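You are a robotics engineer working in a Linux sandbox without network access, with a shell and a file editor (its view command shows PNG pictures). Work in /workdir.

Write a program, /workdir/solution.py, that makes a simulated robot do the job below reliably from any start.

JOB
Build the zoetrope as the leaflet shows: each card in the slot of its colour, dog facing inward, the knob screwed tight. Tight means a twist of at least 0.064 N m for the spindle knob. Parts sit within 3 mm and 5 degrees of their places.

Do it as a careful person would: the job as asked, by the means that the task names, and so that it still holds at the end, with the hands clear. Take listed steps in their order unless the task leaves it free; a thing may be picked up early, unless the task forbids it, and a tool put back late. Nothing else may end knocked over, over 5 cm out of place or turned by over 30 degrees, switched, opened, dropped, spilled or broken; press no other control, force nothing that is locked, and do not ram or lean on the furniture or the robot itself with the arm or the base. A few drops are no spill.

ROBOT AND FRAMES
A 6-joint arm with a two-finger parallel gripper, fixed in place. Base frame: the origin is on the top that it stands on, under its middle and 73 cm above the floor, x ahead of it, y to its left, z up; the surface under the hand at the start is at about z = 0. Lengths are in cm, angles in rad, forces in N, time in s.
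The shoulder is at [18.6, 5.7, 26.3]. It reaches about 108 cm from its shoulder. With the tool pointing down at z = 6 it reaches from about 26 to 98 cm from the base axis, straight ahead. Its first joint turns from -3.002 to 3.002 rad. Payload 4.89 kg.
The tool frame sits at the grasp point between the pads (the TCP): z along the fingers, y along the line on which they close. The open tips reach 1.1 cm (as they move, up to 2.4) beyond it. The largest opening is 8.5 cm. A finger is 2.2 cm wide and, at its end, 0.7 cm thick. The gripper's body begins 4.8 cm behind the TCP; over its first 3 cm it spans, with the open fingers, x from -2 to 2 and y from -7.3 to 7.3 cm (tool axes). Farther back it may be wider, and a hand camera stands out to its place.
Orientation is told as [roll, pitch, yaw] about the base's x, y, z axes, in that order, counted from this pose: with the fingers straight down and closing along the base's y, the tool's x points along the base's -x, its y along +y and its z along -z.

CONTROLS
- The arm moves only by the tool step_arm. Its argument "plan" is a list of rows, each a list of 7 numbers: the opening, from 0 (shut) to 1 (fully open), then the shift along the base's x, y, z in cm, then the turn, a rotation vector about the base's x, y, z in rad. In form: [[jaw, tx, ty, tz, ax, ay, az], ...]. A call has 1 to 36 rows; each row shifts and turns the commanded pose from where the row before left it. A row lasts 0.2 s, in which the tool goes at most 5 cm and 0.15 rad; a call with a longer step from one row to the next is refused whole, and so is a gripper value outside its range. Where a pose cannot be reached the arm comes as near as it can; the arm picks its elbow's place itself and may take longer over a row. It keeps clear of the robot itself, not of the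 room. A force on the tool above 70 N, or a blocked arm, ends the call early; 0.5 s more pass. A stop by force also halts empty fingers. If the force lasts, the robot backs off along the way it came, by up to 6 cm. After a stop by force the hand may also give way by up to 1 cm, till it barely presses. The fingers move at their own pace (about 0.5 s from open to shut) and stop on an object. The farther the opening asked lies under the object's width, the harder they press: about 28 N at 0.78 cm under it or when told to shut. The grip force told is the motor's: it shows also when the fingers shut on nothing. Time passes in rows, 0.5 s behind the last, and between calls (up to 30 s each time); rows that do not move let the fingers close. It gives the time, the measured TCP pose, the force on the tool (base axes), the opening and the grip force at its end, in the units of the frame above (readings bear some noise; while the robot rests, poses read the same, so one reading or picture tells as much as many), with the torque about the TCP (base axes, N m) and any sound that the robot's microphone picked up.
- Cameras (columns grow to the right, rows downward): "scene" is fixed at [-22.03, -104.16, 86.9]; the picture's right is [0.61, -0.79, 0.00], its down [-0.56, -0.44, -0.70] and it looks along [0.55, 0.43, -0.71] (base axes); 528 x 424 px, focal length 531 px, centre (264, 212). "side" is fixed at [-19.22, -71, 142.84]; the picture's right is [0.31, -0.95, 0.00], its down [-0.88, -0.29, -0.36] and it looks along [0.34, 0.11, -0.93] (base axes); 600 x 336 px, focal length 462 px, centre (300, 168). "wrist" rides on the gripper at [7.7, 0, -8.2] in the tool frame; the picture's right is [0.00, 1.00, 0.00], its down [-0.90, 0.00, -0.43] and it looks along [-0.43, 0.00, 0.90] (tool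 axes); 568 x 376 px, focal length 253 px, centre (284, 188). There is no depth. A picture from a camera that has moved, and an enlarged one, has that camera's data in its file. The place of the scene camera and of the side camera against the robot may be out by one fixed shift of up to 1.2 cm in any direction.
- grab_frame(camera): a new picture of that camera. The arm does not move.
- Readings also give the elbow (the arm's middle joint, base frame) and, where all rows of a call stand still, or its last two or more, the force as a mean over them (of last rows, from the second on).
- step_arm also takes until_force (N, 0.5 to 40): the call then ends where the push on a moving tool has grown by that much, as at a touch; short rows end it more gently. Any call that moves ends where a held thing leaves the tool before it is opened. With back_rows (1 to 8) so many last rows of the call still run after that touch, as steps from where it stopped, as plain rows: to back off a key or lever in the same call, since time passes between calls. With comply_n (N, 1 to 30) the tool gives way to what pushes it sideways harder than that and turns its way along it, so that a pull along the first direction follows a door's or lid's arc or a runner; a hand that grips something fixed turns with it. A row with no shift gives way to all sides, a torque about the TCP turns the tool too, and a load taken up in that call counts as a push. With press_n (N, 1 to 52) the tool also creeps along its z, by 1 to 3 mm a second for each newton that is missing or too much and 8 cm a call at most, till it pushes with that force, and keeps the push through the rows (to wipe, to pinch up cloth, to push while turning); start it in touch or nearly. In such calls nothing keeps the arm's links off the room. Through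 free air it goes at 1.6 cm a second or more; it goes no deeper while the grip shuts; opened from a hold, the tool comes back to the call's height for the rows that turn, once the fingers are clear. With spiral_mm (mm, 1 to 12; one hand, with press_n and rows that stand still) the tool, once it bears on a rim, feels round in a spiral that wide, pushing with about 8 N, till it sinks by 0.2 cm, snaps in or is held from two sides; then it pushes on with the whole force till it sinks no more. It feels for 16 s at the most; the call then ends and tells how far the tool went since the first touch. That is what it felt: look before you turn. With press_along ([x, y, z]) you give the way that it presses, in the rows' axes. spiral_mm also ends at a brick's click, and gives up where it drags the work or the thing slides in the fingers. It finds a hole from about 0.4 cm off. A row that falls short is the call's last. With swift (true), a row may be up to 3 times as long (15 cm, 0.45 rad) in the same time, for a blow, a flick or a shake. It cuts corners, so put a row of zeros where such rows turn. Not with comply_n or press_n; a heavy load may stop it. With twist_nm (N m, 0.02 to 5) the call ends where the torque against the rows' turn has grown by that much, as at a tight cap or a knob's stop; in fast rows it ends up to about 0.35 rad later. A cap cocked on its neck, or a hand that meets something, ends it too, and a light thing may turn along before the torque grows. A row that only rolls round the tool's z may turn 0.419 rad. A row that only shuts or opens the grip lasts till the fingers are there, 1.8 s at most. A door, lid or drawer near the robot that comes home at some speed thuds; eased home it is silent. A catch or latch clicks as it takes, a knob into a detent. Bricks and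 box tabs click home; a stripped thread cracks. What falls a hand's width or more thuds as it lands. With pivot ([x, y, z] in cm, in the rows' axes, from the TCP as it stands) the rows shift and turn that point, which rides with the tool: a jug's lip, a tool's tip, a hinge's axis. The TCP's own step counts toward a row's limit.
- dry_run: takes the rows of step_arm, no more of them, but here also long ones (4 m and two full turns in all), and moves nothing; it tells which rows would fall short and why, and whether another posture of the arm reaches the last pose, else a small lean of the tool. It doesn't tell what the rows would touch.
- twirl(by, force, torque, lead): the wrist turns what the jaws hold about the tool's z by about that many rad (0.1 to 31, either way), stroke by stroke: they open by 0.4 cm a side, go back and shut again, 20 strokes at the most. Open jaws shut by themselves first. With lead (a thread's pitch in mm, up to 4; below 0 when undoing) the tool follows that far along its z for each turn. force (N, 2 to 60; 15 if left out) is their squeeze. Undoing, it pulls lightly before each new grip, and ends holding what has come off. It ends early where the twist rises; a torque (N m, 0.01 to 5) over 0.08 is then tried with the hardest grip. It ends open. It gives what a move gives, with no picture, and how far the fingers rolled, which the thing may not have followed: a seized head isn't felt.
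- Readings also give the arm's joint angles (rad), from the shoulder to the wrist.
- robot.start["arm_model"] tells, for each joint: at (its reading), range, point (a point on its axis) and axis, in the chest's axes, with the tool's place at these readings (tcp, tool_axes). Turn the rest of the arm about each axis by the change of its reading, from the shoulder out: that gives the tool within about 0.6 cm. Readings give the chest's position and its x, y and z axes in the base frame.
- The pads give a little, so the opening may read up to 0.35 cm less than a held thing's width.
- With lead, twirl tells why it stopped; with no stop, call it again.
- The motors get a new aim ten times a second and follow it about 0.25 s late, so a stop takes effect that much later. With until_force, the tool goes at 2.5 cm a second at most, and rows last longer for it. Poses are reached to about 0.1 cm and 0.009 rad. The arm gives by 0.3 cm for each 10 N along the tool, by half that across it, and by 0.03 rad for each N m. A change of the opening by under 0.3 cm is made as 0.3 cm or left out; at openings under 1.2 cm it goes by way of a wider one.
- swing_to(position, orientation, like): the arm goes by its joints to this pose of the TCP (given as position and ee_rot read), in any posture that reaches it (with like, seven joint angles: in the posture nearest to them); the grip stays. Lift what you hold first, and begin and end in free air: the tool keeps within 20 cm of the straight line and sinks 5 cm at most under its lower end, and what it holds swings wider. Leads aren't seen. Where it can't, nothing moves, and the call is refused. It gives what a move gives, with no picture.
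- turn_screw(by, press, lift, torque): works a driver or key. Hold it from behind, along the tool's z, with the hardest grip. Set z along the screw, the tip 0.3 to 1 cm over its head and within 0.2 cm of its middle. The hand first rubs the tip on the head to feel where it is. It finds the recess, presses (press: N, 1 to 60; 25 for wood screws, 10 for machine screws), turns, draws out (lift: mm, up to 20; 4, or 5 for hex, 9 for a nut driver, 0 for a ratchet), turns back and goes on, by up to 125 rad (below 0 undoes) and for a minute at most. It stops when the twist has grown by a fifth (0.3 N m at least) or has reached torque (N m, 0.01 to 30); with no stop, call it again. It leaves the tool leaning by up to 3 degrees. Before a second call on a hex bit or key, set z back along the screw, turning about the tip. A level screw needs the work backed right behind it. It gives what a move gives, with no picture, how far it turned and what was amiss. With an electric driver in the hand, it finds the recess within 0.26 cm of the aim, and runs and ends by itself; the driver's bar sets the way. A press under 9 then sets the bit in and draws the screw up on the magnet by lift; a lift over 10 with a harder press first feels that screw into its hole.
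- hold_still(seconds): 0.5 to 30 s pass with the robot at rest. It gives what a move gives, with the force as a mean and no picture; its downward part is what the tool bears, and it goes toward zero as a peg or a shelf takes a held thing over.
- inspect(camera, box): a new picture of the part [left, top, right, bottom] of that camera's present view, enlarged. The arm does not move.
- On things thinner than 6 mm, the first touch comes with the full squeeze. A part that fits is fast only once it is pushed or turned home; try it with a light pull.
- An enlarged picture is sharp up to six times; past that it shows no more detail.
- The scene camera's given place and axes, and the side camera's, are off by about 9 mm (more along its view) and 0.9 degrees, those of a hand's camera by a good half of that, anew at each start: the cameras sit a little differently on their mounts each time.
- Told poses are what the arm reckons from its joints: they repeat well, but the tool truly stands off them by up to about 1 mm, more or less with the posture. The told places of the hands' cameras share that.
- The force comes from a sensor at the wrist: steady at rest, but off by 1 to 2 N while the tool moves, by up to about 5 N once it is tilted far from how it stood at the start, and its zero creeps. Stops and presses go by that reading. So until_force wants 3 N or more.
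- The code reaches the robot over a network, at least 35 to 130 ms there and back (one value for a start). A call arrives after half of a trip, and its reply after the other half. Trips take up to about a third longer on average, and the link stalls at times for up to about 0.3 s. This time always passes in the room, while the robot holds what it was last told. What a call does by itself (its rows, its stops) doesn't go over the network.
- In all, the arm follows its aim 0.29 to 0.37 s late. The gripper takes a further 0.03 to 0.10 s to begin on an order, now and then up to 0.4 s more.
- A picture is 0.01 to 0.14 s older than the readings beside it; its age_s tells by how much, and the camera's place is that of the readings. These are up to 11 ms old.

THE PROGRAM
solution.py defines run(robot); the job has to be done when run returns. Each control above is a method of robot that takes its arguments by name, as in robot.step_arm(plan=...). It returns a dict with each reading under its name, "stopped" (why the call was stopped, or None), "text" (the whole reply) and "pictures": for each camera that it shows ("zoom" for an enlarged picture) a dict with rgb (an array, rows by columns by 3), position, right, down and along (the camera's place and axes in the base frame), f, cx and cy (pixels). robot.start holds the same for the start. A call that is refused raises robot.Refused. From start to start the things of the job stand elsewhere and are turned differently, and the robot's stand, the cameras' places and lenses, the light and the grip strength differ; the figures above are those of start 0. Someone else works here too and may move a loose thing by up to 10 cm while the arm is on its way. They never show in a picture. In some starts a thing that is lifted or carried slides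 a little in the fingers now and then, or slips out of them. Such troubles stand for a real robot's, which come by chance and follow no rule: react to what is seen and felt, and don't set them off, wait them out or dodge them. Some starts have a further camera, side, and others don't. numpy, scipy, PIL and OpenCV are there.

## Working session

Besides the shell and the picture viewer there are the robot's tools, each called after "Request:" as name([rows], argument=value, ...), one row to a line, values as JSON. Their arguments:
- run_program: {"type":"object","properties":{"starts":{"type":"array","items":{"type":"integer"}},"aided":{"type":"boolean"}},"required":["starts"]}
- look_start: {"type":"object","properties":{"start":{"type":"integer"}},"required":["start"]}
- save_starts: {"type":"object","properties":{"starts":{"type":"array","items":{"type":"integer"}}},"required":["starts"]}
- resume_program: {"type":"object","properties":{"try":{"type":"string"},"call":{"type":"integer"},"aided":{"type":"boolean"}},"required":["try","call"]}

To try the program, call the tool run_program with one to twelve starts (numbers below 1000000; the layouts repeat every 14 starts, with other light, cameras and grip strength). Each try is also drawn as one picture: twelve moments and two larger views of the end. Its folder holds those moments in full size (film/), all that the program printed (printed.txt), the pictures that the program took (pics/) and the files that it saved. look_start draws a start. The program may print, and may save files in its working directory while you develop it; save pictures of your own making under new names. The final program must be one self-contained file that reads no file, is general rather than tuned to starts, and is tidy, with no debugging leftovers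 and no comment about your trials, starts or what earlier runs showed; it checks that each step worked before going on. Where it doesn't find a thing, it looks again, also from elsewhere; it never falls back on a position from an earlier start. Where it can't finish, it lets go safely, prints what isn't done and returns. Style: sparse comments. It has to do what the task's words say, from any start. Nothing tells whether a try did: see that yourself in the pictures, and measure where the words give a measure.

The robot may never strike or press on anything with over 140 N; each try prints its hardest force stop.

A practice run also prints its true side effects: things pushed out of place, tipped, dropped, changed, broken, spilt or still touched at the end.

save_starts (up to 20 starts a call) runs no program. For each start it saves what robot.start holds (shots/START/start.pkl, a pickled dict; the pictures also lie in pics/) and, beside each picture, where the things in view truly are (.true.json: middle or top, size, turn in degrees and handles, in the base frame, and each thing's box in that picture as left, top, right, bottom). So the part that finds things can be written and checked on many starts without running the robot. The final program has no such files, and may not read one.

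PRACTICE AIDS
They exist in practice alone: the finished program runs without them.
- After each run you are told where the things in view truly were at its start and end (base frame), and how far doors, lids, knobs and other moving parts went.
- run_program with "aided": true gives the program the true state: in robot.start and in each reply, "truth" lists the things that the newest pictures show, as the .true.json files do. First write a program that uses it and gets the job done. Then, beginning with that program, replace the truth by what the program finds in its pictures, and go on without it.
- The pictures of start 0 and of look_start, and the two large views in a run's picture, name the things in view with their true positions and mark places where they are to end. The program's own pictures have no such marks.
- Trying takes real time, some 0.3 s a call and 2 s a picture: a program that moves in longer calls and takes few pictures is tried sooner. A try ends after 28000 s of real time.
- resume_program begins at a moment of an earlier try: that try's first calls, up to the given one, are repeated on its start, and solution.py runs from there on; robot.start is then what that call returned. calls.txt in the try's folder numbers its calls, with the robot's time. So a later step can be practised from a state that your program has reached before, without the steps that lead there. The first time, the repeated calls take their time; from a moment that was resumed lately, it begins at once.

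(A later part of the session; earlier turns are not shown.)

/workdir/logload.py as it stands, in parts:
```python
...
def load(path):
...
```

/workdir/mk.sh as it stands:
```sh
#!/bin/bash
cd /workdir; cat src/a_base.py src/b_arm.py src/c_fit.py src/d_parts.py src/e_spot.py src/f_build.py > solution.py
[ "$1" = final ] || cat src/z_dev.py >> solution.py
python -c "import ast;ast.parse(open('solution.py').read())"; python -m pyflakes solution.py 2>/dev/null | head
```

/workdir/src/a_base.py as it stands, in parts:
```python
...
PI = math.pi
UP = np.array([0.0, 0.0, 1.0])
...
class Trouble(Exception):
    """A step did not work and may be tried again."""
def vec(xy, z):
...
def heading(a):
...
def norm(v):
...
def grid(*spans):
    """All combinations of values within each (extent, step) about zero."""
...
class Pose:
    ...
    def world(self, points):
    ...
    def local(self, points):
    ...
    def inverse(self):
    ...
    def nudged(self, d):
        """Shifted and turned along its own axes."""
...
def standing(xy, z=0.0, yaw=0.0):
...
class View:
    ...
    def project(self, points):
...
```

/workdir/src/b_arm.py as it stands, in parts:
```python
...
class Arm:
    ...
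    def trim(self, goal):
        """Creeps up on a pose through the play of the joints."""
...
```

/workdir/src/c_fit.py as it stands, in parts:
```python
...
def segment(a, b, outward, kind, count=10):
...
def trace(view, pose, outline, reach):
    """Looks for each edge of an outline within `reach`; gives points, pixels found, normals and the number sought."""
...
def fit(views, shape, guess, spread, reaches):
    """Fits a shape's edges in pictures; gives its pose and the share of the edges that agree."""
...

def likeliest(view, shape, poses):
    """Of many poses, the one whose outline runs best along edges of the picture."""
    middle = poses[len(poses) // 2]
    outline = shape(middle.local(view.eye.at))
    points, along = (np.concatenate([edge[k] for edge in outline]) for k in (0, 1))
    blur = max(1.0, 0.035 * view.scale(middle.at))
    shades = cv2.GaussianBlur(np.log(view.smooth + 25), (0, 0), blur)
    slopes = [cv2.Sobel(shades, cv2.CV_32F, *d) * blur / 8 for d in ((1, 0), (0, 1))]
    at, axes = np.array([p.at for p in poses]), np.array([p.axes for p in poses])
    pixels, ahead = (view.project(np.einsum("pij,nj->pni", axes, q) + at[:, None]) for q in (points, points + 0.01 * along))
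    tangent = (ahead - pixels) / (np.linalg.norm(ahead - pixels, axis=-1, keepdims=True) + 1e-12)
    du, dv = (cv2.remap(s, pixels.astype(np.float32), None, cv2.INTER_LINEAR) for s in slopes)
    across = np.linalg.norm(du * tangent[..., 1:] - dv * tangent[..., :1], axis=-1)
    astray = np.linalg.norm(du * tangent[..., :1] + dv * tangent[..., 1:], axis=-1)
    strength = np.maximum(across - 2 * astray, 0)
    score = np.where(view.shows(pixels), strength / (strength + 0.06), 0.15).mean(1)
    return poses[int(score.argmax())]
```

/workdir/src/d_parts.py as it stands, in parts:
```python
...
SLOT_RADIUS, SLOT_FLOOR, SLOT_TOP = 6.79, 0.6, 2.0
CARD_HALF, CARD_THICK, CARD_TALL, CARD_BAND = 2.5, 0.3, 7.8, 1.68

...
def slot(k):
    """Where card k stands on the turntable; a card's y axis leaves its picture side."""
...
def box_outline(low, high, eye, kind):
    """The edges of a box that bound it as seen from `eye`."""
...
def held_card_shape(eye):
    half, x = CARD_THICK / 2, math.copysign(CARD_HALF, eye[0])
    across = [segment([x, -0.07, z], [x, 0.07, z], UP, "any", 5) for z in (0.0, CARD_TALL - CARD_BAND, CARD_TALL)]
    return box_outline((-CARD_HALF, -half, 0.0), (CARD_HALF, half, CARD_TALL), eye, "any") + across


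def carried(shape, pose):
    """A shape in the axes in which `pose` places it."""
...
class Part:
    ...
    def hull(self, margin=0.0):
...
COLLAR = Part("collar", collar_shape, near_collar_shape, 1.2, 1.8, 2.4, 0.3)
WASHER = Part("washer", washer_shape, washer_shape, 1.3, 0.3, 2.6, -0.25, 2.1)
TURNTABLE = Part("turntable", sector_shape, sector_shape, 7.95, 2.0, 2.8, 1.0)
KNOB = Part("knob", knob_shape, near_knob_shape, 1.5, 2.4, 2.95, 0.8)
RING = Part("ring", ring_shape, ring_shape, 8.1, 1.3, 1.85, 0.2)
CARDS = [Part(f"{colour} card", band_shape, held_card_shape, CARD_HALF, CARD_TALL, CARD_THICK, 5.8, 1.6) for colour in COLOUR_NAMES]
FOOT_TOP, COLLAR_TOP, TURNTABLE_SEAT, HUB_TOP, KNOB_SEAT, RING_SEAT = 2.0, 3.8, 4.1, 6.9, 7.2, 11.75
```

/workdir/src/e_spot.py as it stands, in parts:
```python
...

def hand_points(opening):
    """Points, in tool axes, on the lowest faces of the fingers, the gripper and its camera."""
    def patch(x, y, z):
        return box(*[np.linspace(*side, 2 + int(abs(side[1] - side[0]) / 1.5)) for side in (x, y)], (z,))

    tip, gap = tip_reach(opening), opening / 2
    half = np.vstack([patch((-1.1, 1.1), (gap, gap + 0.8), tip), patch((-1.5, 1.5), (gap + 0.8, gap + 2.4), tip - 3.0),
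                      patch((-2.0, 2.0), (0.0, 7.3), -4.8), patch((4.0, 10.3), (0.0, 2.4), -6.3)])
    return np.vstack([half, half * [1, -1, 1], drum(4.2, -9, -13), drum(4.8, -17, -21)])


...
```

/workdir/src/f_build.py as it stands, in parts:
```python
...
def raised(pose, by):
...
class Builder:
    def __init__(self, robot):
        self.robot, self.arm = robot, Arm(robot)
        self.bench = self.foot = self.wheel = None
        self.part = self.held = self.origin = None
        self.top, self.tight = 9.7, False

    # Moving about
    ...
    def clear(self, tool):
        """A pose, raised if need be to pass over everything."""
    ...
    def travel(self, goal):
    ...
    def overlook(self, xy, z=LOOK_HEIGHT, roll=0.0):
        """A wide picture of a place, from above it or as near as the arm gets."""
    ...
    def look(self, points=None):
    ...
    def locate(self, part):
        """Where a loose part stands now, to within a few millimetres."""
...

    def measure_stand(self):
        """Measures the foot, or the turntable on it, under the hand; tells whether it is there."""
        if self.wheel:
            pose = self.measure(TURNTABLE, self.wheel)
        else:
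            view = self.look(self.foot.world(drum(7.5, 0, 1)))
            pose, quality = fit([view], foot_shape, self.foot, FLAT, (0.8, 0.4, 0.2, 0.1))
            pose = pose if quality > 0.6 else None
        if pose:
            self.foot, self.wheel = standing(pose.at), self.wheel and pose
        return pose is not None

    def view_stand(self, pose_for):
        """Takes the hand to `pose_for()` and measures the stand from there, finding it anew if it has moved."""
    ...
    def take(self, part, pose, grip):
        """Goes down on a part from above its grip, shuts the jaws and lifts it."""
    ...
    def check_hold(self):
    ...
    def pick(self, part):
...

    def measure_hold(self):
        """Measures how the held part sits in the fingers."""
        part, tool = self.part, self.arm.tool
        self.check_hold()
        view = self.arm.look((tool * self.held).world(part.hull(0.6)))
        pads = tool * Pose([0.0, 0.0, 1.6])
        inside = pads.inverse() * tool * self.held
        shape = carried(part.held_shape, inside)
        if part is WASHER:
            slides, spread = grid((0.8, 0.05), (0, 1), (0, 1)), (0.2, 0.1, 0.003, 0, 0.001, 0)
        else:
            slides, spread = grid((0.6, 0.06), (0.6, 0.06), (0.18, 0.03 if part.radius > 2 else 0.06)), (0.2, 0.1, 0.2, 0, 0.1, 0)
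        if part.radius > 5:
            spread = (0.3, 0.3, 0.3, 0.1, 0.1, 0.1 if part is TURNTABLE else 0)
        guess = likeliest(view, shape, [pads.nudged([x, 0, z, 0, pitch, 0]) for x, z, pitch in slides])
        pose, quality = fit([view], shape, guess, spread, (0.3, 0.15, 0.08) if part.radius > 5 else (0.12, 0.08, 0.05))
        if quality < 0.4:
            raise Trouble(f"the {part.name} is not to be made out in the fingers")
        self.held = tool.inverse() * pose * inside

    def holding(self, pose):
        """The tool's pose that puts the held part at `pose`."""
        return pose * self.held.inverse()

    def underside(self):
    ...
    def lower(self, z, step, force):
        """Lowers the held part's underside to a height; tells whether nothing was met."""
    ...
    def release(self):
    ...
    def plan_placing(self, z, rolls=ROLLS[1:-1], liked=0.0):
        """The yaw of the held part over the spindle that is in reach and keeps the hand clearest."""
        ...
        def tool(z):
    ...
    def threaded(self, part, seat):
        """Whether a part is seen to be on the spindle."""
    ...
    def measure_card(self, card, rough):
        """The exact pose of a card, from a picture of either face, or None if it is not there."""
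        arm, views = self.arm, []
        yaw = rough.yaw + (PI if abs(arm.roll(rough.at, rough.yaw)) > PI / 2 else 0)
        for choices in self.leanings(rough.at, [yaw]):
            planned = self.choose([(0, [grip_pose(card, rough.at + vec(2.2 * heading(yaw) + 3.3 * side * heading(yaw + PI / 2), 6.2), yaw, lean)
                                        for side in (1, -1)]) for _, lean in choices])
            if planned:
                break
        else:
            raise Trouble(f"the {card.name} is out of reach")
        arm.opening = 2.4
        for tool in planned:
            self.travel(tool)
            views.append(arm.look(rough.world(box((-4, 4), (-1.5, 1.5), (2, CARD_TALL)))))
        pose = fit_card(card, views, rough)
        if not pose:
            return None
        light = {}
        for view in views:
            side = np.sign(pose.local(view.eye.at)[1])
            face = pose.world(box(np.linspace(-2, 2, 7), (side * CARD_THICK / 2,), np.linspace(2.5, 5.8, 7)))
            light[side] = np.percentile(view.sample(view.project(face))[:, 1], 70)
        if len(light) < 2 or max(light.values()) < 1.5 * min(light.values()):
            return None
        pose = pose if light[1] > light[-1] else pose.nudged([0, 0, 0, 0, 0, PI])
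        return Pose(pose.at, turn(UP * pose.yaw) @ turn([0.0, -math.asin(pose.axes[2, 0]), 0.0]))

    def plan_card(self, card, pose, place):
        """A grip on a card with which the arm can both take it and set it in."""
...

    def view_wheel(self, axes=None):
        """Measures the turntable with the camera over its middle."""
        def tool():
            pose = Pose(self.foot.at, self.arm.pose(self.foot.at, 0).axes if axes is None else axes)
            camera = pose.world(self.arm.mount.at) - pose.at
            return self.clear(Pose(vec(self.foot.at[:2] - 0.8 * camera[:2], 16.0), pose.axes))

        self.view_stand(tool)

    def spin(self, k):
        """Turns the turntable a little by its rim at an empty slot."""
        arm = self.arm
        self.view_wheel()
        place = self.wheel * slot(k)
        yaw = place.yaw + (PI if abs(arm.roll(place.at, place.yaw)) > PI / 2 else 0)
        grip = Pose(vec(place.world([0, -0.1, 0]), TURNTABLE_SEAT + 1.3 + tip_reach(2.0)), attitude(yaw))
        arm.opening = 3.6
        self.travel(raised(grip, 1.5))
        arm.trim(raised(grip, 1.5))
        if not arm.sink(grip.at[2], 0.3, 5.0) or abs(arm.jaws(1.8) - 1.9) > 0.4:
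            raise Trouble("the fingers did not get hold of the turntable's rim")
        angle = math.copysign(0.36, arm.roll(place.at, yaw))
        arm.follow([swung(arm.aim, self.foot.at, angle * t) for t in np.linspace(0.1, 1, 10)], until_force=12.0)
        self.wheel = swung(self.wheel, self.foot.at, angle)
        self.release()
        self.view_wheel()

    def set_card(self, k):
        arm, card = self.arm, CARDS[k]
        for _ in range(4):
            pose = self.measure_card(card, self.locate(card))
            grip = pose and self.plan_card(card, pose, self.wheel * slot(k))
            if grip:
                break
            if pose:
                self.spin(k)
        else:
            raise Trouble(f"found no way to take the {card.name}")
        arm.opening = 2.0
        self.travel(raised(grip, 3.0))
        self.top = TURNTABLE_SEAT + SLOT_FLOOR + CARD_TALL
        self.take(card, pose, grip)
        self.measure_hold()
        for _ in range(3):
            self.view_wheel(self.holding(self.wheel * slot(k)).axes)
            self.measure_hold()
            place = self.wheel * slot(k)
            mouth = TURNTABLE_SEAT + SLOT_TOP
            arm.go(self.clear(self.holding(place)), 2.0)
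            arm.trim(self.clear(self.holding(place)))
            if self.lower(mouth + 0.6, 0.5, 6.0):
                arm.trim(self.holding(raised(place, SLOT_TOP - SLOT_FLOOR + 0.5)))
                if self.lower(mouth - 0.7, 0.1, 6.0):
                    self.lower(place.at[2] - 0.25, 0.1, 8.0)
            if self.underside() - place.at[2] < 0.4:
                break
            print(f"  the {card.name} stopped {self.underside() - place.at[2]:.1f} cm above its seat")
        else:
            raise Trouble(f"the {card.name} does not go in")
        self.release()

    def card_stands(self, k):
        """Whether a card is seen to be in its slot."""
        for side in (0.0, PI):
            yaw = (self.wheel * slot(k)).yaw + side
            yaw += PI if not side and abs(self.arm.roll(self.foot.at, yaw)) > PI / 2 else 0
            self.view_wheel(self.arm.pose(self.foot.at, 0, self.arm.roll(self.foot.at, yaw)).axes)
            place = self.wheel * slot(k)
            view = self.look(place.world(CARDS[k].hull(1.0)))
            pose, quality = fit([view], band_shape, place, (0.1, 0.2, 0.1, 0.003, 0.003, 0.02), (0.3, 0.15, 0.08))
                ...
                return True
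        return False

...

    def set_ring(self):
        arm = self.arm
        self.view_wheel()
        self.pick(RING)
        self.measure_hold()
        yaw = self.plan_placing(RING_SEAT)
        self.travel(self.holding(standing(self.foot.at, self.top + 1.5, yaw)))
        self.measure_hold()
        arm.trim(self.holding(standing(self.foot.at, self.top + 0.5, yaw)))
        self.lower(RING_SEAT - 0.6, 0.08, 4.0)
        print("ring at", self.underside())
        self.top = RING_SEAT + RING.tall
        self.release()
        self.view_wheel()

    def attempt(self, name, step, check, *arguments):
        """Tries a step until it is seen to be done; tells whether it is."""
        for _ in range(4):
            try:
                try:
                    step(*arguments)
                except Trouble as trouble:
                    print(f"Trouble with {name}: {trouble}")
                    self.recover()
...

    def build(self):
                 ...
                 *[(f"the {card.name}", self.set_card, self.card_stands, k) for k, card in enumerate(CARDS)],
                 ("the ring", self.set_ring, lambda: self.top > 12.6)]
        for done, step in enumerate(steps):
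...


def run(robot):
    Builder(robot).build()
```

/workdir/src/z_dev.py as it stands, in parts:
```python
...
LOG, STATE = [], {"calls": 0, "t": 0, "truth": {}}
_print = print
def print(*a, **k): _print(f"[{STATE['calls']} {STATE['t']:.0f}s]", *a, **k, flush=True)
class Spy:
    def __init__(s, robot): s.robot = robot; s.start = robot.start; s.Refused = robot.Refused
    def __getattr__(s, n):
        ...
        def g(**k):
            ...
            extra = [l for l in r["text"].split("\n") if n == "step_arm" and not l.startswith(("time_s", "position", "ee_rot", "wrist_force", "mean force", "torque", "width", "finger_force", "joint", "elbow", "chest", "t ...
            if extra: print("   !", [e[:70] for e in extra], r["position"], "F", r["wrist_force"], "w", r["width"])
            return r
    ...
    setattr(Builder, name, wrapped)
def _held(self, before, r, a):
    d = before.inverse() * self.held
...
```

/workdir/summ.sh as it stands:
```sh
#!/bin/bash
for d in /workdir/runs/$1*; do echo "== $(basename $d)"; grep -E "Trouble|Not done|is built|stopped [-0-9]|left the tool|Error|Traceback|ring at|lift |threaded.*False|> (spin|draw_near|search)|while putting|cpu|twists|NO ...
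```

View /tmp/a.png

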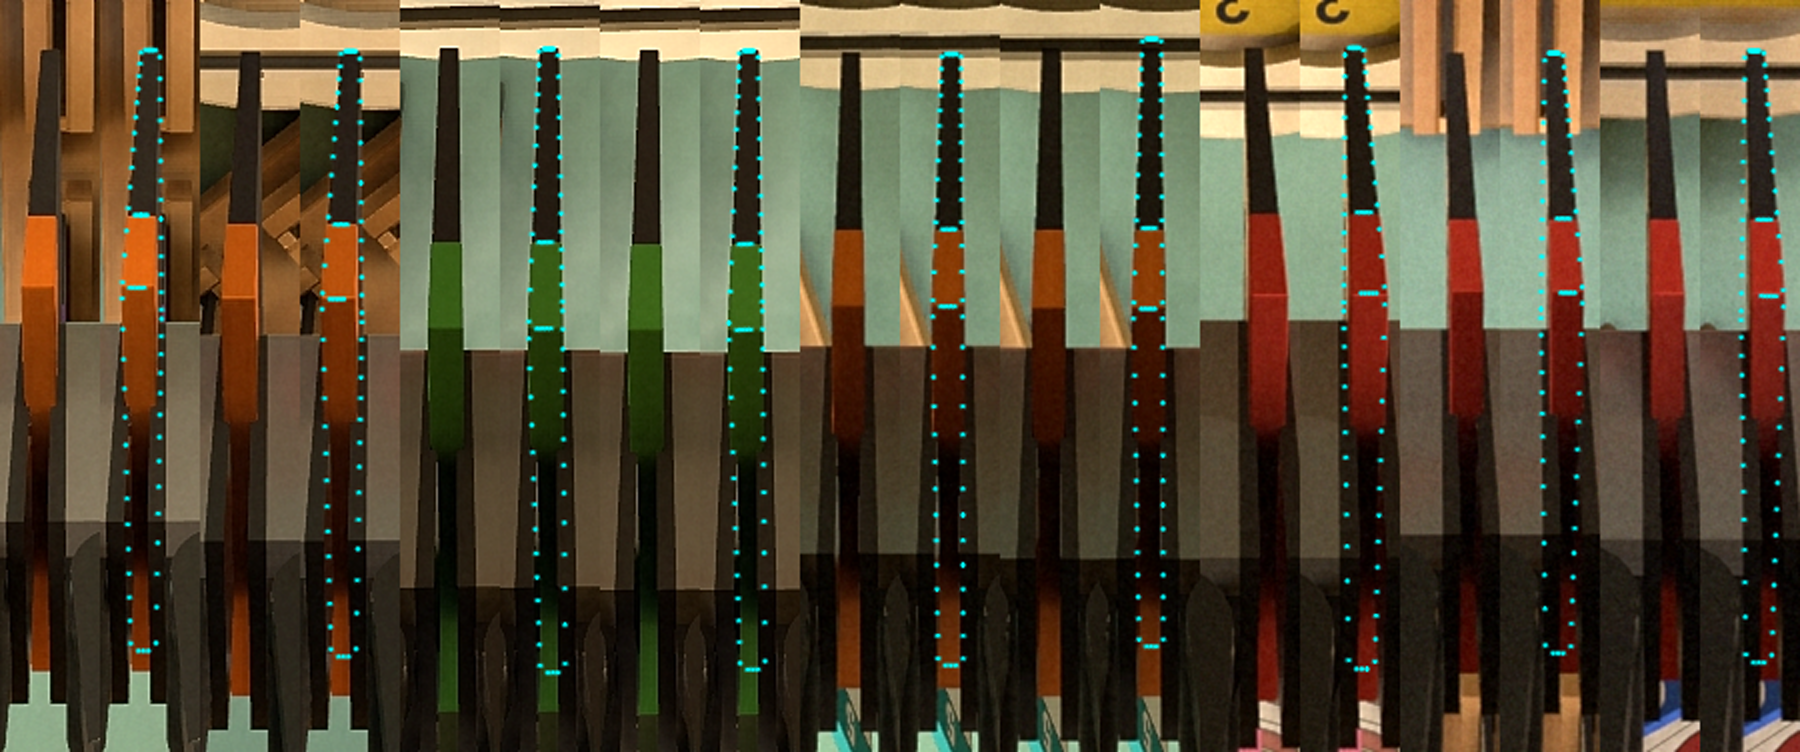

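```bash
cd /workdir; cat > t_slide.py <<'EOF'
from logload import *
N={'collar':'bearing collar','washer':'nylon washer','turntable':'slotted turntable','knob':'spindle knob','ring':'rim ring'}
for f in sorted(sum([glob.glob(f'runs/{r}*/log.pkl') for r in sys.argv[1:]],[])):
    V=load(f); last=None; line=''
    for v in V:
        if 'held' not in v.k or not v.k['truth']: continue
        n=v.k['part']; T=[t for t in v.k['truth'] if t['name']==N.get(n,'picture card')]
        if not T: continue
        t=min(T,key=lambda t:norm(t['centre']-v.tool.at)); c=v.tool.local(t['centre'])
        if n!=last: line+=f"\n {n[:6]}:"
        line+=f" [{v.k['call']}] {c[0]:.1f},{c[1]:.1f},{c[2]:.1f} t{t['tilt']}"; last=n
    print(f,line)
EOF
python t_slide.py 017 018
```

```text
runs/017_start4/log.pkl 
 collar: [66] 0.1,0.0,1.7 t0
 washer: [102] 0.1,0.1,2.0 t0
 turnta: [144] 0.1,0.0,2.1 t0
 washer: [178] 0.0,-0.0,2.0 t0
 knob: [206] 0.1,0.1,1.9 t0
 red ca: [309] 0.0,0.0,4.6 t0 [313] 0.1,0.0,4.6 t0
 orange: [352] 0.1,0.1,7.1 t3 [401] 0.1,-0.0,4.4 t0 [405] 0.0,-0.0,4.4 t0
 yellow: [457] -0.0,-0.1,4.4 t0 [460] -0.0,-0.0,5.0 t0 [469] -0.0,-0.0,4.9 t1 [480] -0.0,-0.0,4.9 t1
runs/018_start0/log.pkl 
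 collar: [88] -0.0,0.1,1.8 t0
 washer: [126] -0.1,0.0,1.9 t0
 turnta: [219] -0.0,-0.0,2.4 t0
 washer: [254] 0.0,0.0,1.9 t0
 knob: [294] 0.0,-0.0,1.9 t0
 red ca: [399] 0.1,0.0,4.3 t0 [403] 0.1,0.0,4.3 t0 [422] 0.1,0.0,4.6 t0
 orange: [463] -0.0,-0.0,4.3 t0 [467] -0.0,0.1,4.4 t1
runs/018_start1/log.pkl 
 collar: [55] 0.0,0.0,1.7 t0
 washer: [92] 0.0,-0.0,2.0 t0
 turnta: [181] -0.0,-0.0,2.2 t0
 washer: [216] 0.0,0.0,1.9 t0
 knob: [253] 0.1,0.0,2.0 t1
 red ca: [348] -0.0,-0.0,4.4 t0 [352] 0.0,-0.0,4.4 t5
 orange: [396] 0.0,-0.0,4.5 t0 [400] 0.0,-0.0,4.5 t1
 yellow: [456] -0.0,0.0,4.3 t0 [460] -0.0,0.0,4.4 t1
 green : [496] 0.0,0.0,4.4 t0 [500] 0.0,-0.0,4.3 t1 [511] 0.0,0.0,4.3 t2 [530] 0.0,0.1,4.4 t2
runs/018_start2/log.pkl 
 collar: [57] -0.0,0.0,1.8 t0
 washer: [92] 0.0,0.0,2.0 t0
 turnta: [139] 0.0,0.1,2.1 t0
 washer: [178] -0.0,-0.0,2.0 t0
 knob: [210] 0.1,0.0,2.0 t0
 red ca: [301] -0.1,-0.0,4.3 t0 [305] -0.1,-0.0,4.3 t1
 orange: [339] 0.1,-0.0,4.3 t1 [343] 0.1,-0.0,4.3 t1 [363] 0.1,-0.1,4.3 t1
runs/018_start3/log.pkl 
 collar: [52] 0.1,-0.0,1.8 t0
 washer: [89] 0.2,0.0,1.9 t0
 turnta: [127] -0.1,-0.1,2.1 t0
 washer: [163] 0.1,0.0,1.9 t0
 knob: [199] -0.1,0.0,1.9 t0
 red ca: [284] 0.0,0.0,4.2 t0 [288] -0.1,0.0,4.2 t1 [303] -0.1,0.0,4.3 t1 [323] -0.1,0.0,4.2 t1
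runs/018_start4/log.pkl 
 collar: [57] 0.0,-0.0,1.7 t0
 washer: [95] 0.0,-0.0,1.9 t0
 turnta: [139] -0.0,-0.1,2.0 t0
 washer: [169] -0.0,0.1,2.0 t0
 knob: [223] -0.1,-0.0,2.0 t0
 red ca: [322] -0.1,0.1,4.5 t0 [326] -0.1,0.1,4.3 t0
 orange: [369] -0.1,0.0,4.3 t0 [373] -0.0,-0.0,4.4 t1
 yellow: [423] -0.0,-0.0,4.9 t0 [427] -0.1,-0.0,4.8 t0
 green : [466] -0.0,0.0,4.5 t0 [470] -0.1,-0.1,4.5 t1 [488] -0.0,-0.0,4.5 t0 [502] 0.1,0.0,4.5 t2
 teal c: [550] -0.3,-0.0,4.3 t0 [554] -0.3,-0.0,4.3 t0
 blue c: [594] -0.0,-0.0,4.3 t0 [598] -0.0,0.1,4.3 t1
 purple: [638] -0.0,0.0,4.3 t0 [642] 0.0,-0.1,5.5 t0
 pink c: [686] 0.0,0.0,4.3 t0 [690] 0.0,0.0,4.3 t0
 ring: [730] -0.1,-7.1,1.9 t0 [734] -0.1,-7.1,1.9 t3
runs/018_start5/log.pkl 
 collar: [65] 0.1,0.0,1.7 t0
 washer: [105] 0.0,0.1,2.0 t0
 turnta: [149] 0.2,-0.0,2.3 t0
 washer: [186] 0.0,0.0,2.0 t0
 knob: [219] 0.1,-0.1,1.9 t0
 red ca: [317] -0.1,0.1,4.3 t0 [321] -0.1,0.1,4.3 t1 [341] -0.0,0.0,4.4 t1 [356] -0.1,0.0,4.3 t1 [416] 0.4,0.1,4.3 t16 [475] 0.6,0.1,4.2 t17 [530] 0.6,0.1,4.3 t18
```

```bash
cd /workdir; python lv.py 018_start3 /tmp/a.png 3 355-358 382 384 ; python lv.py 018_start5 /tmp/b.png 3 478 481 483; python mont.py 1 0.8 /tmp/c.png /tmp/a.png /tmp/b.png; grep -n "Trouble\|stopped [0-9]" runs/018_start4/printed.txt runs/018_start5/printed.txt| cut -c1-150
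```

```text
runs/018_start4/printed.txt:163:[484 719s]   the green card stopped 0.7 cm above its seat
runs/018_start4/printed.txt:172:[498 740s]   the green card stopped 0.4 cm above its seat
runs/018_start5/printed.txt:105:[337 529s]   the red card stopped 0.8 cm above its seat
runs/018_start5/printed.txt:113:[352 551s]   the red card stopped 1.0 cm above its seat
runs/018_start5/printed.txt:122:[372 578s]   the red card stopped 0.7 cm above its seat
runs/018_start5/printed.txt:123:[372 578s] Trouble with the red card: the red card does not go in
runs/018_start5/printed.txt:148:[432 650s] Trouble with the red card: the foot is not to be made out
runs/018_start5/printed.txt:172:[491 723s] Trouble with the red card: the foot is not to be made out
runs/018_start5/printed.txt:196:[546 791s] Trouble with the red card: the foot is not to be made out
```

View /tmp/c.png

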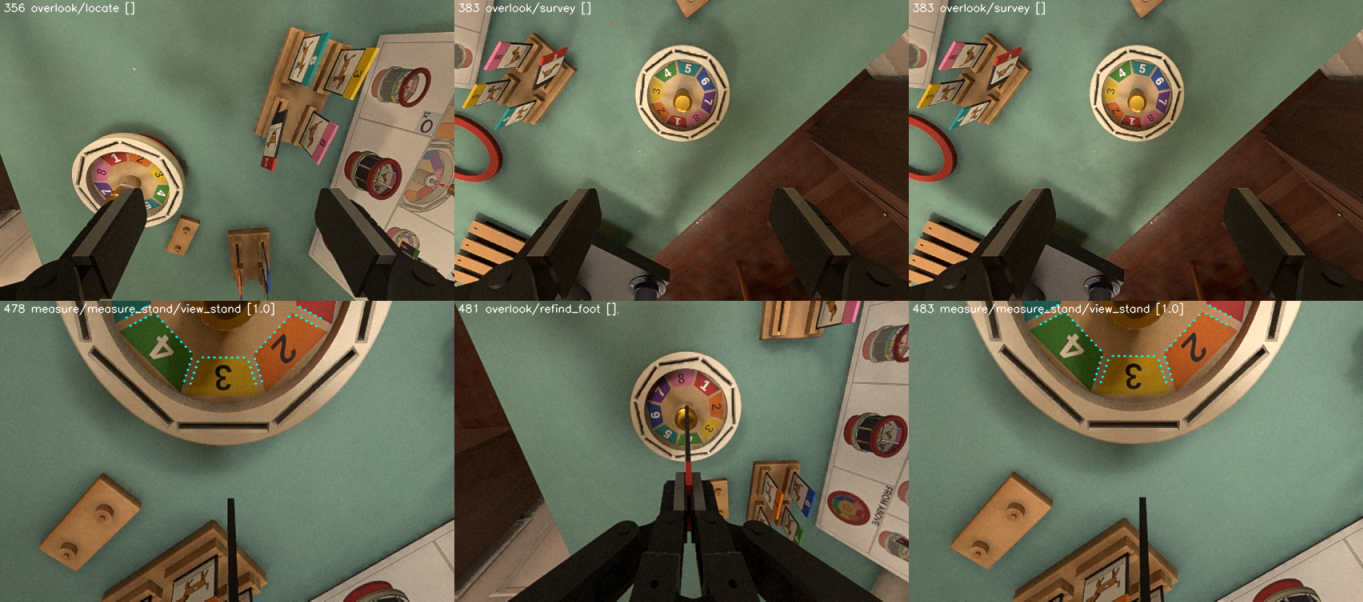

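```bash
cd /workdir; python - <<'EOF'
def sub(f,a,b):
    s=open(f).read(); assert s.count(a)==1,(f,a,s.count(a)); open(f,'w').write(s.replace(a,b))
sub('src/d_parts.py','''    half, x = CARD_THICK / 2, math.copysign(CARD_HALF, eye[0])
    across = [segment([x, -0.07, z], [x, 0.07, z], UP, "any", 5) for z in (0.0, CARD_TALL - CARD_BAND, CARD_TALL)]
    return box_outline((-CARD_HALF, -half, 0.0), (CARD_HALF, half, CARD_TALL), eye, "any") + across
''','''    """The corners of a card seen edge on, and where its band begins."""
    near = math.copysign(CARD_HALF, eye[0])
    corners = (near, 0.0), (near, CARD_TALL - CARD_BAND), (near, CARD_TALL), (-near, CARD_TALL)
    return [segment([x, -0.06, z], [x, 0.06, z], UP, "any", 5) for x, z in corners]
''')
EOF
cat > t_hold.py <<'EOF'
from logload import *
for f in sorted(sum([glob.glob(f'runs/{r}*/log.pkl') for r in sys.argv[1:]],[])):
    V=load(f); last=None; print(f)
    for v in V:
        if v.tag.startswith('measure_card'): last=None
        if 'held' not in v.k or 'card' not in v.k['part']: continue
        if last is not None: continue
        last=h=Pose(*v.k['held0'])
        P=v.tool*h; out=[]
        for e in held_card_shape(P.local(v.eye.at)):
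            pts,pix,nor,n=trace(v,P,[e],0.25)
            out.append(f"{1000*np.median((pix-v.project(P.world(pts)))[:,1])/v.f:6.1f}({len(pts)})" if len(pts) else f"   -  ({n})")
        print(v.k['call'],v.k['part'][:6],*out, h.at)
EOF
python t_hold.py 017 018
```

```text
runs/017_start4/log.pkl
309 red ca   -3.1(5)  -11.1(5)  -13.5(2)    -  (0) [0.05  0.    8.222]
352 orange   12.6(5)    -  (5)    -  (0)    -  (0) [0.02  0.    8.197]
401 orange    1.7(5)    2.8(5)    1.9(5)    -  (0) [0.057 0.    8.279]
457 yellow    2.2(5)    2.9(5)    4.2(2)    -  (0) [-0.005  0.     8.254]
runs/018_start0/log.pkl
399 red ca   -0.1(5)   -1.5(5)   -3.6(5)    -  (0) [0.075 0.    8.181]
463 orange    0.6(5)    0.4(5)   -1.6(5)    -  (0) [-0.016  0.     8.237]
runs/018_start1/log.pkl
348 red ca    1.8(5)    3.6(5)    2.1(5)    -  (0) [ 0.024 -0.     8.285]
396 orange   -3.4(5)   -6.1(5)  -10.7(4)    -  (0) [-0.027  0.     8.187]
456 yellow    1.4(5)    2.3(5)    0.9(4)    -  (0) [-0.002 -0.     8.233]
496 green    -0.1(5)    1.4(5)   -1.1(3)    -  (0) [-0.006  0.     8.225]
runs/018_start2/log.pkl
301 red ca    4.0(5)    5.9(5)    2.7(5)    -  (0) [-0.049  0.     8.221]
339 orange   -0.4(5)    1.3(5)   -0.9(5)    -  (0) [ 0.073 -0.     8.189]
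runs/018_start3/log.pkl
284 red ca    2.9(5)    5.0(5)    5.2(5)    -  (0) [-0.069  0.     8.219]
runs/018_start4/log.pkl
322 red ca    3.8(5)    3.9(5)    5.3(1)    -  (0) [-0.001  0.     8.254]
369 orange    0.2(5)    0.3(5)   -0.3(1)    -  (0) [-0.051 -0.     8.257]
423 yellow   -9.4(5)  -22.0(5)  -28.6(1)    -  (0) [-0.047 -0.     8.13 ]
466 green     0.1(5)   -1.3(5)   -4.4(5)    -  (0) [0.027 0.    8.281]
550 teal c    1.9(5)    1.6(5)    -  (5)    -  (0) [-0.707 -0.     8.212]
594 blue c    2.7(5)    4.3(5)    -  (0)    -  (0) [ 0.016 -0.     8.235]
638 purple    1.1(5)    2.7(5)    1.4(1)    -  (0) [ 0.002 -0.     8.158]
686 pink c    0.4(5)    0.1(5)   -2.6(2)    -  (0) [0.041 0.    8.177]
runs/018_start5/log.pkl
317 red ca    4.5(5)    5.6(5)    3.7(5)    -  (0) [ 0.043 -0.     8.238]
416 red ca    6.2(5)    7.7(5)    -  (0)    -  (0) [1.577 0.    7.998]
475 red ca    3.9(5)    4.5(5)    -  (0)    -  (0) [ 1.724 -0.     7.933]
530 red ca    5.7(5)    5.7(5)    -  (0)    -  (0) [1.85  0.    8.003]
```

```bash
cd /workdir; python - <<'EOF'
def sub(f,a,b):
    s=open(f).read(); assert s.count(a)==1,(f,a,s.count(a)); open(f,'w').write(s.replace(a,b))
D='src/d_parts.py';C='src/c_fit.py';E='src/e_spot.py';F='src/f_build.py'
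sub(D,'''    """The corners of a card seen edge on, and where its band begins."""
    near = math.copysign(CARD_HALF, eye[0])
    corners = (near, 0.0), (near, CARD_TALL - CARD_BAND), (near, CARD_TALL), (-near, CARD_TALL)
    return [segment([x, -0.06, z], [x, 0.06, z], UP, "any", 5) for x, z in corners]
''','''    """The near corners of a card seen edge on, and where its band begins."""
    x = math.copysign(CARD_HALF, eye[0])
    return [segment([x, -0.06, z], [x, 0.06, z], UP, "any", 5) for z in (0.0, CARD_TALL - CARD_BAND, CARD_TALL)]
''')
sub(D,'7.8, 1.68','7.8, 1.65')
sub(C,'''def likeliest(view, shape, poses):''','''def likeliest(view, shape, poses, handicaps=0.0):''')
sub(C,'''    return poses[int(score.argmax())]''','''    return poses[int((score - handicaps).argmax())]''')
sub(E,'''def hand_points(opening):''','''def fit_hold(view, part, held, touched):
    """How a part sits in the fingers, last known as `held`; `touched` if its height has just been felt."""
    pads = view.tool * Pose([0.0, 0.0, 1.6])
    inside = pads.inverse() * view.tool * held
    shape, reaches = carried(part.held_shape, inside), (0.12, 0.08, 0.05)
    if part is WASHER:
        slides, spread = grid((0.8, 0.05), (0, 1), (0, 1)), (0.2, 0.1, 0.003, 0, 0.001, 0)
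    elif part in CARDS:
        view.cover[:] = 0
        slides, spread = grid((0.6, 0.04), (1.6, 0.04), (0, 1)), (0.1, 0, 0.1, 0, 0.001, 0)
        if touched:
            slides, spread = grid((1.0, 0.04), (0, 1), (0.2, 0.01)), (0.1, 0, 0.02, 0, 0.02, 0)
    elif part.radius < 5:
        slides, spread = grid((0.6, 0.06), (1.0, 0.06), (0.18, 0.06)), (0.2, 0.1, 0.2, 0, 0.1, 0)
    else:
        slides, spread = grid((0.6, 0.06), (1.0, 0.1), (0.18, 0.03)), (0.3, 0.3, 0.3, 0.1, 0.1, 0.1 if part is TURNTABLE else 0)
        reaches = (0.3, 0.15, 0.08)
    handicaps = np.abs(slides) @ [0.1, 0.04, 0.3]
    guess = likeliest(view, shape, [pads.nudged([x, 0, z, 0, pitch, 0]) for x, z, pitch in slides], handicaps)
    pose, quality = fit([view], shape, guess, spread, reaches)
    return view.tool.inverse() * pose * inside if quality > 0.4 else None


def hand_points(opening):''')
s=open(F).read()
a=s.index('    def measure_hold(self):'); b=s.index('    def holding(self, pose):')
s=s[:a]+'''    def measure_hold(self, touched=False):
        """Measures how the held part sits in the fingers."""
        self.check_hold()
        pose = self.arm.tool * self.held
        view = self.arm.look(np.vstack([raised(pose, dz).world(self.part.hull(0.6)) for dz in (0.0, -1.0)]))
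        held = fit_hold(view, self.part, self.held, touched)
        if not held:
            raise Trouble(f"the {self.part.name} is not to be made out in the fingers")
        self.held = held

'''+s[b:]
open(F,'w').write(s)
EOF
cat > t_hold2.py <<'EOF'
from logload import *
N={'collar':'bearing collar','washer':'nylon washer','turntable':'slotted turntable','knob':'spindle knob','ring':'rim ring'}
P={p.name:p for p in [COLLAR,WASHER,TURNTABLE,KNOB,RING]+CARDS}
for f in sorted(sum([glob.glob(f'runs/{r}*/log.pkl') for r in sys.argv[1:]],[])):
    V=load(f); h=None; line=f[5:16]
    for v in V:
        if not v.tag.startswith(('measure_hold','measure/measure_stand','measure_stand')): h=None
        if 'held' not in v.k: continue
        n=v.k['part']
        if h is None: h=Pose(*v.k['held0']); line+='\n  '+n[:4]
        r=fit_hold(v,P[n],h,False)
        T=[t for t in v.k['truth'] if t['name']==N.get(n,'picture card')]
        if not r: line+=' None'; continue
        h=r; mid=h.world([0,0,{'turntable':1.4}.get(n,P[n].tall/2)])
        t=min(T,key=lambda t:norm(t['centre']-v.tool.at)); e=mid-v.tool.local(t['centre'])
        line+=f" [{v.k['call']}] {e[0]:.2f},{e[1]:.2f},{e[2]:.2f}"
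    print(line.replace('\n ','|'))
EOF
python t_hold2.py 017 018
```

```text
017_start4/| coll [66] -0.01,-0.04,-0.05| wash [102] -0.09,-0.07,0.02| turn [144] 0.01,-0.09,0.18| wash [178] -0.01,0.01,-0.03| knob [206] 0.05,-0.10,-0.06| red  [309] -0.05,-0.04,0.00 [313] -0.11,-0.03,0.04| oran None| oran [401] -0.05,0.03,0.01 [405] -0.00,-0.01,0.04| yell [457] -0.05,0.05,-0.02 [460] 0.04,0.03,-0.18 [469] -0.03,0.04,-0.09 [480] 0.02,0.02,-0.05
018_start0/| coll [88] 0.04,-0.03,-0.06| wash [126] 0.04,-0.01,0.00| turn [219] -0.00,0.05,-0.05| wash [254] 0.00,-0.03,0.04| knob [294] 0.04,0.03,-0.08| red  [399] -0.05,-0.03,0.25 [403] -0.08,-0.03,0.21 [422] -0.07,-0.02,0.13| oran [463] -0.03,0.02,0.13 [467] -0.01,-0.09,0.03
018_start1/| coll [55] 0.09,-0.01,-0.04| wash [92] 0.01,-0.01,-0.03| turn [181] 0.07,0.00,0.01| wash [216] 0.03,-0.03,0.05| knob [253] 0.07,-0.04,-0.11| red  [348] 0.01,0.02,-0.04 [352] -0.06,0.02,0.09| oran [396] -0.04,0.01,-0.04 [400] 0.30,0.04,-0.53| yell [456] -0.03,-0.03,0.05 [460] -0.08,-0.01,0.03| gree [496] -0.13,-0.03,0.08 [500] -0.11,-0.00,0.18 [511] -0.11,-0.02,0.14 [530] -0.12,-0.06,0.12
018_start2/| coll [57] 0.04,0.02,-0.02| wash [92] -0.03,-0.01,-0.02| turn [139] -0.03,-0.06,0.04| wash [178] 0.04,0.06,-0.00| knob [210] -0.07,0.01,0.01| red  [301] -0.12,0.05,0.19 [305] 0.23,0.03,-0.46| oran [339] -0.10,0.02,0.07 [343] 0.12,0.04,-0.25 [363] 0.16,0.05,-0.36
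018_start3/| coll [52] -0.02,0.05,-0.04| wash [89] -0.09,-0.02,0.01| turn [127] 0.08,0.14,0.02| wash [163] -0.12,-0.03,0.03| knob [199] 0.11,-0.02,0.01| red  [284] -0.14,-0.01,0.06 [288] -0.09,-0.01,0.27 [303] -0.01,-0.02,0.17 [323] -0.09,-0.04,0.23
018_start4/| coll [57] 0.02,-0.04,-0.01| wash [95] -0.01,0.01,0.03| turn [139] 0.09,0.03,0.01| wash [169] 0.01,-0.09,-0.01| knob [223] 0.09,-0.03,-0.09| red  [322] -0.00,-0.06,-0.06 [326] -0.04,-0.06,0.16| oran [369] -0.01,-0.00,0.07 [373] -0.05,0.02,0.07| yell [423] -0.15,0.05,0.18 [427] -0.03,0.03,0.07| gree [466] -0.03,-0.01,0.02 [470] 0.01,0.07,0.13 [488] 0.04,0.04,-0.04 [502] 0.30,-0.01,-0.53| teal [550] -0.04,0.03,0.20 [554] -0.01,0.05,0.17| blue [594] -0.05,0.03,0.11 [598] 0.14,-0.05,-0.18| purp [638] -0.01,-0.02,0.01 [642] 0.04,0.06,-0.15| pink [686] -0.04,-0.02,0.10 [690] -0.03,-0.02,0.07| ring [730] 0.03,-0.11,0.07 [734] 0.01,-0.14,0.08
018_start5/| coll [65] 0.00,-0.02,0.04| wash [105] 0.01,-0.07,-0.03| turn [149] -0.11,0.04,-0.06| wash [186] 0.02,-0.01,-0.01| knob [219] -0.05,0.14,-0.03| red  [317] -0.06,-0.05,0.24 [321] 0.05,-0.05,0.11 [341] -0.04,-0.03,0.04 [356] 0.04,0.00,0.11| red  [416] -0.02,-0.05,0.08| red  [475] -0.07,-0.09,0.07| red  [530] -0.08,-0.08,0.16
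```

```bash
cd /workdir; cat > sub.py <<'EOF'
def sub(f,a,b):
    s=open(f).read(); assert s.count(a)==1,(f,a,s.count(a)); open(f,'w').write(s.replace(a,b))
def between(f,a,b,new):
    s=open(f).read(); assert s.count(a)==1,(a,s.count(a)); i=s.index(a); j=s.index(b,i+1); open(f,'w').write(s[:i]+new+s[j:])
A='src/a_base.py';B='src/b_arm.py';C='src/c_fit.py';D='src/d_parts.py';E='src/e_spot.py';F='src/f_build.py';Z='src/z_dev.py'
EOF
python - <<'EOF'
from sub import *
sub(E,'''        slides, spread = grid((0.6, 0.04), (1.6, 0.04), (0, 1)), (0.1, 0, 0.1, 0, 0.001, 0)
''','''        slides, spread = grid((1.6, 0.03)) * (pads.axes[2] * [1, 0, 1])[[0, 2, 1]], (0.001, 0, 0.1, 0, 0, 0)
''')
sub(D,'CARD_THICK, 5.8, 1.6)','CARD_THICK, 4.9, 1.6)')
sub(D,'FOOT_TOP, COLLAR_TOP, TURNTABLE_SEAT, HUB_TOP, KNOB_SEAT, RING_SEAT = 2.0, 3.8, 4.1, 6.9, 7.2, 11.75','FOOT_TOP, COLLAR_TOP, TURNTABLE_SEAT, HUB_TOP, RING_SEAT = 2.0, 3.8, 4.1, 6.9, 11.65')
sub(F,'3.3 * side * heading(yaw + PI / 2), 6.2)','3.3 * side * heading(yaw + PI / 2), 12.0 - card.tips)')
sub(F,'self.travel(raised(grip, 3.0))','self.travel(raised(grip, card.tall - card.tips + 1.0))')
between(F,'''    def view_wheel(self, axes=None):''','''    def spin(self, k):''','''    def view_wheel(self, axes=None, z=16.0):
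        """Measures the turntable with the camera about over its middle."""
        def tool():
            pose = self.clear(Pose(UP * z, self.arm.pose(self.foot.at, 0).axes if axes is None else axes))
            eye, ray = pose.world(self.arm.mount.at), pose.axes @ [-0.15, 0.0, 1.0]
            return Pose(pose.at + vec(self.foot.at - eye + ray * (eye[2] - TURNTABLE_SEAT) / ray[2], 0), pose.axes)

        self.view_stand(tool)

''')
between(F,'''    def set_card(self, k):''','''    def card_stands(self, k):''','''    def set_card(self, k):
        arm, card = self.arm, CARDS[k]
        self.top = TURNTABLE_SEAT + SLOT_FLOOR + CARD_TALL
        for tried in range(4):
            on_wheel = card in self.brought and not tried
            pose = self.measure_card(card, raised(self.wheel * slot(k), 0.6) if on_wheel else self.locate(card))
            grip = pose and self.plan_card(card, pose, self.wheel * slot(k))
            if grip:
                break
            if pose:
                self.spin(k)
        else:
            raise Trouble(f"found no way to take the {card.name}")
        arm.opening = 2.0
        self.travel(raised(grip, card.tall - card.tips + 1.0))
        self.take(card, pose, grip)
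        mouth = TURNTABLE_SEAT + SLOT_TOP
        for tried, (x, y) in enumerate(((0, 0), (0, 0), (0.15, 0), (-0.15, 0), (0, 0.12), (0, -0.12), (0.3, 0), (-0.3, 0))):
            self.view_wheel(self.holding(self.wheel * slot(k)).axes)
            self.measure_hold(touched=tried > 0)
            place = (self.wheel * slot(k)).nudged([x, y, 0, 0, 0, 0])
            arm.trim(self.clear(self.holding(place)))
            self.brought.add(card)
            if self.lower(mouth + 0.7, 0.5, 5.0):
                arm.trim(self.holding(raised(place, SLOT_TOP - SLOT_FLOOR + 0.6)))
                self.lower(place.at[2] - 0.3, 0.1, 6.0)
            if self.underside() < mouth - 0.75:
                return self.release()
            print(f"  the {card.name} stopped {self.underside() - place.at[2]:.1f} cm above its seat")
            self.held = arm.tool.inverse() * raised(arm.tool * self.held, mouth - 0.17 - self.underside())
        raise Trouble(f"the {card.name} does not go in")

''')
sub(F,'''        self.top, self.tight = 9.7, False
''','''        self.top, self.tight, self.brought = 9.7, False, set()
''')
between(F,'''    def set_ring(self):''','''    def attempt(self''','''    def set_ring(self):
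        arm = self.arm
        self.view_wheel()
        self.pick(RING)
        self.measure_hold()
        yaw = self.plan_placing(RING_SEAT)
        self.travel(self.holding(standing(self.foot.at, self.top + 1.5, yaw)))
        self.measure_hold()
        arm.trim(self.holding(standing(self.foot.at, self.top + 0.6, yaw)))
        self.lower(RING_SEAT - 0.3, 0.08, 4.0)
        print("ring at", self.underside())
        self.top = RING_SEAT + RING.tall + 0.8
        self.release()

    def ring_sits(self):
        self.view_wheel(z=24.0)
        seat = raised(self.foot, RING_SEAT)
        pose, quality = fit([self.look(seat.world(RING.hull(1.0)))], ring_shape, seat, (1, 1, 0.5, 0.05, 0.05, 0), (0.8, 0.4, 0.2, 0.1))
        print("   ring check", np.round(pose.at - seat.at, 2), np.round(np.degrees(pose.axes[:2, 2]), 1), quality)
        return quality > 0.5 and norm(pose.at - seat.at) < 0.35

''')
sub(F,'self.set_ring, lambda: self.top > 12.6)','self.set_ring, self.ring_sits)')
sub(Z,'''def print(*a, **k): _print(f"[{STATE['calls']} {STATE['t']:.0f}s]", *a, **k, flush=True)
''','''_dev = open("dev.txt", "w")
def print(*a, **k):
    _print(f"[{STATE['calls']} {STATE['t']:.0f}s]", *a, **k, flush=True, file=_dev)
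    if str(a[0]).startswith(("Not done", "The zoe")): _print(*a)
''')
sub(Z,'''def run(robot):
    t0 = _time.process_time()
    try: Builder(Spy(robot)).build()
''','''def run(robot):
    t0 = _time.process_time()
    try: Builder(Spy(robot)).build()
    except Exception:
        import traceback; print(traceback.format_exc()); _print("CRASH")
''')
sub(Z,'''            if extra: print(''','''            if STATE["calls"] > 1500 + STATE.get("extra", 0): raise RuntimeError("too long")
            if extra: print(''')
sub(Z,'''def _held(self, before, r, a):''','''_recover = Builder.recover
def recover(self):
    part = self.part
    _recover(self)
    if part:
        self.overlook(self.arm.tool.at)
        for t in STATE.get("last", []):
            if norm(np.array(t["centre"][:2]) - self.arm.tool.at[:2]) < 16: print("   NOTE after", part.name, "|", t["name"], t["centre"], t["tilt"]) if (t["tilt"] > 1 or part.name.split()[-1] in t["name"] and "card" not in t["name"]) else 0
Builder.recover = recover
def _held(self, before, r, a):''')
EOF
sed -i 's#printed.txt#dev.txt#; s#ring at|#ring at|ring check|#' summ.sh; ./mk.sh; python t_hold2.py 017 018 | sed 's/| coll.*knob [^|]*//' | cut -c1-700; grep -c "threaded.*False" runs/018*/printed.txt
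```

```text
017_start4/| red  [309] -0.01,-0.04,-0.07 [313] -0.06,-0.03,-0.04| oran None| oran [401] -0.03,0.03,-0.03 [405] 0.03,-0.01,-0.02| yell [457] 0.00,0.05,-0.11 [460] 0.03,0.03,-0.16 [469] -0.00,0.04,-0.14 [480] 0.04,0.02,-0.09
018_start0/| red  [399] 0.02,-0.03,0.08 [403] -0.01,-0.03,0.06 [422] -0.03,-0.02,0.03| oran [463] 0.02,0.02,0.03 [467] 0.03,-0.09,-0.03
018_start1/| red  [348] 0.04,0.02,-0.09 [352] -0.01,0.02,-0.00| oran [396] -0.03,0.01,-0.06 [400] -0.02,0.04,-0.05| yell [456] 0.01,-0.03,-0.02 [460] -0.01,-0.01,-0.09| gree [496] -0.06,-0.03,-0.03 [500] -0.01,-0.00,0.01 [511] -0.03,-0.02,-0.00 [530] -0.03,-0.06,-0.07
018_start2/| red  [301] 0.03,0.05,-0.13 [305] 0.04,0.03,-0.14| oran [339] -0.06,0.02,-0.02 [343] -0.03,0.04,-0.00 [363] -0.03,0.05,-0.02
018_start3/| red  [284] -0.10,-0.01,-0.01 [288] 0.02,-0.01,0.10 [303] 0.08,-0.02,-0.06 [323] 0.00,-0.04,0.00
018_start4/| red  [322] 0.07,-0.06,-0.17 [326] 0.06,-0.06,-0.00| oran [369] 0.01,-0.00,0.04 [373] 0.00,0.02,-0.02| yell [423] -0.03,0.05,-0.11 [427] 0.05,0.03,-0.07| gree [466] 0.03,-0.01,-0.09 [470] 0.09,0.07,-0.01 [488] 0.06,0.04,-0.08 [502] -0.04,-0.01,-0.02| teal [550] 0.07,0.03,-0.03 [554] 0.09,0.05,-0.02| blue [594] 0.02,0.03,-0.02 None| purp [638] 0.03,-0.02,-0.07 [642] -0.01,0.06,-0.04| pink [686] 0.01,-0.02,0.00 [690] 0.01,-0.02,-0.00| ring [730] 0.03,-0.11,0.07 [734] 0.01,-0.14,0.08
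018_start5/| red  [317] 0.09,-0.05,-0.06 [321] 0.18,-0.05,-0.12 [341] 0.07,-0.03,-0.16 [356] 0.15,0.00,-0.09| red  [416] 0.11,-0.05,-0.12| red  [475] 0.01,-0.09,-0.06| red  [530] 0.05,-0.08,-0.02
runs/018_start0/printed.txt:1
runs/018_start1/printed.txt:1
runs/018_start2/printed.txt:0
runs/018_start3/printed.txt:0
runs/018_start4/printed.txt:0
runs/018_start5/printed.txt:0
```

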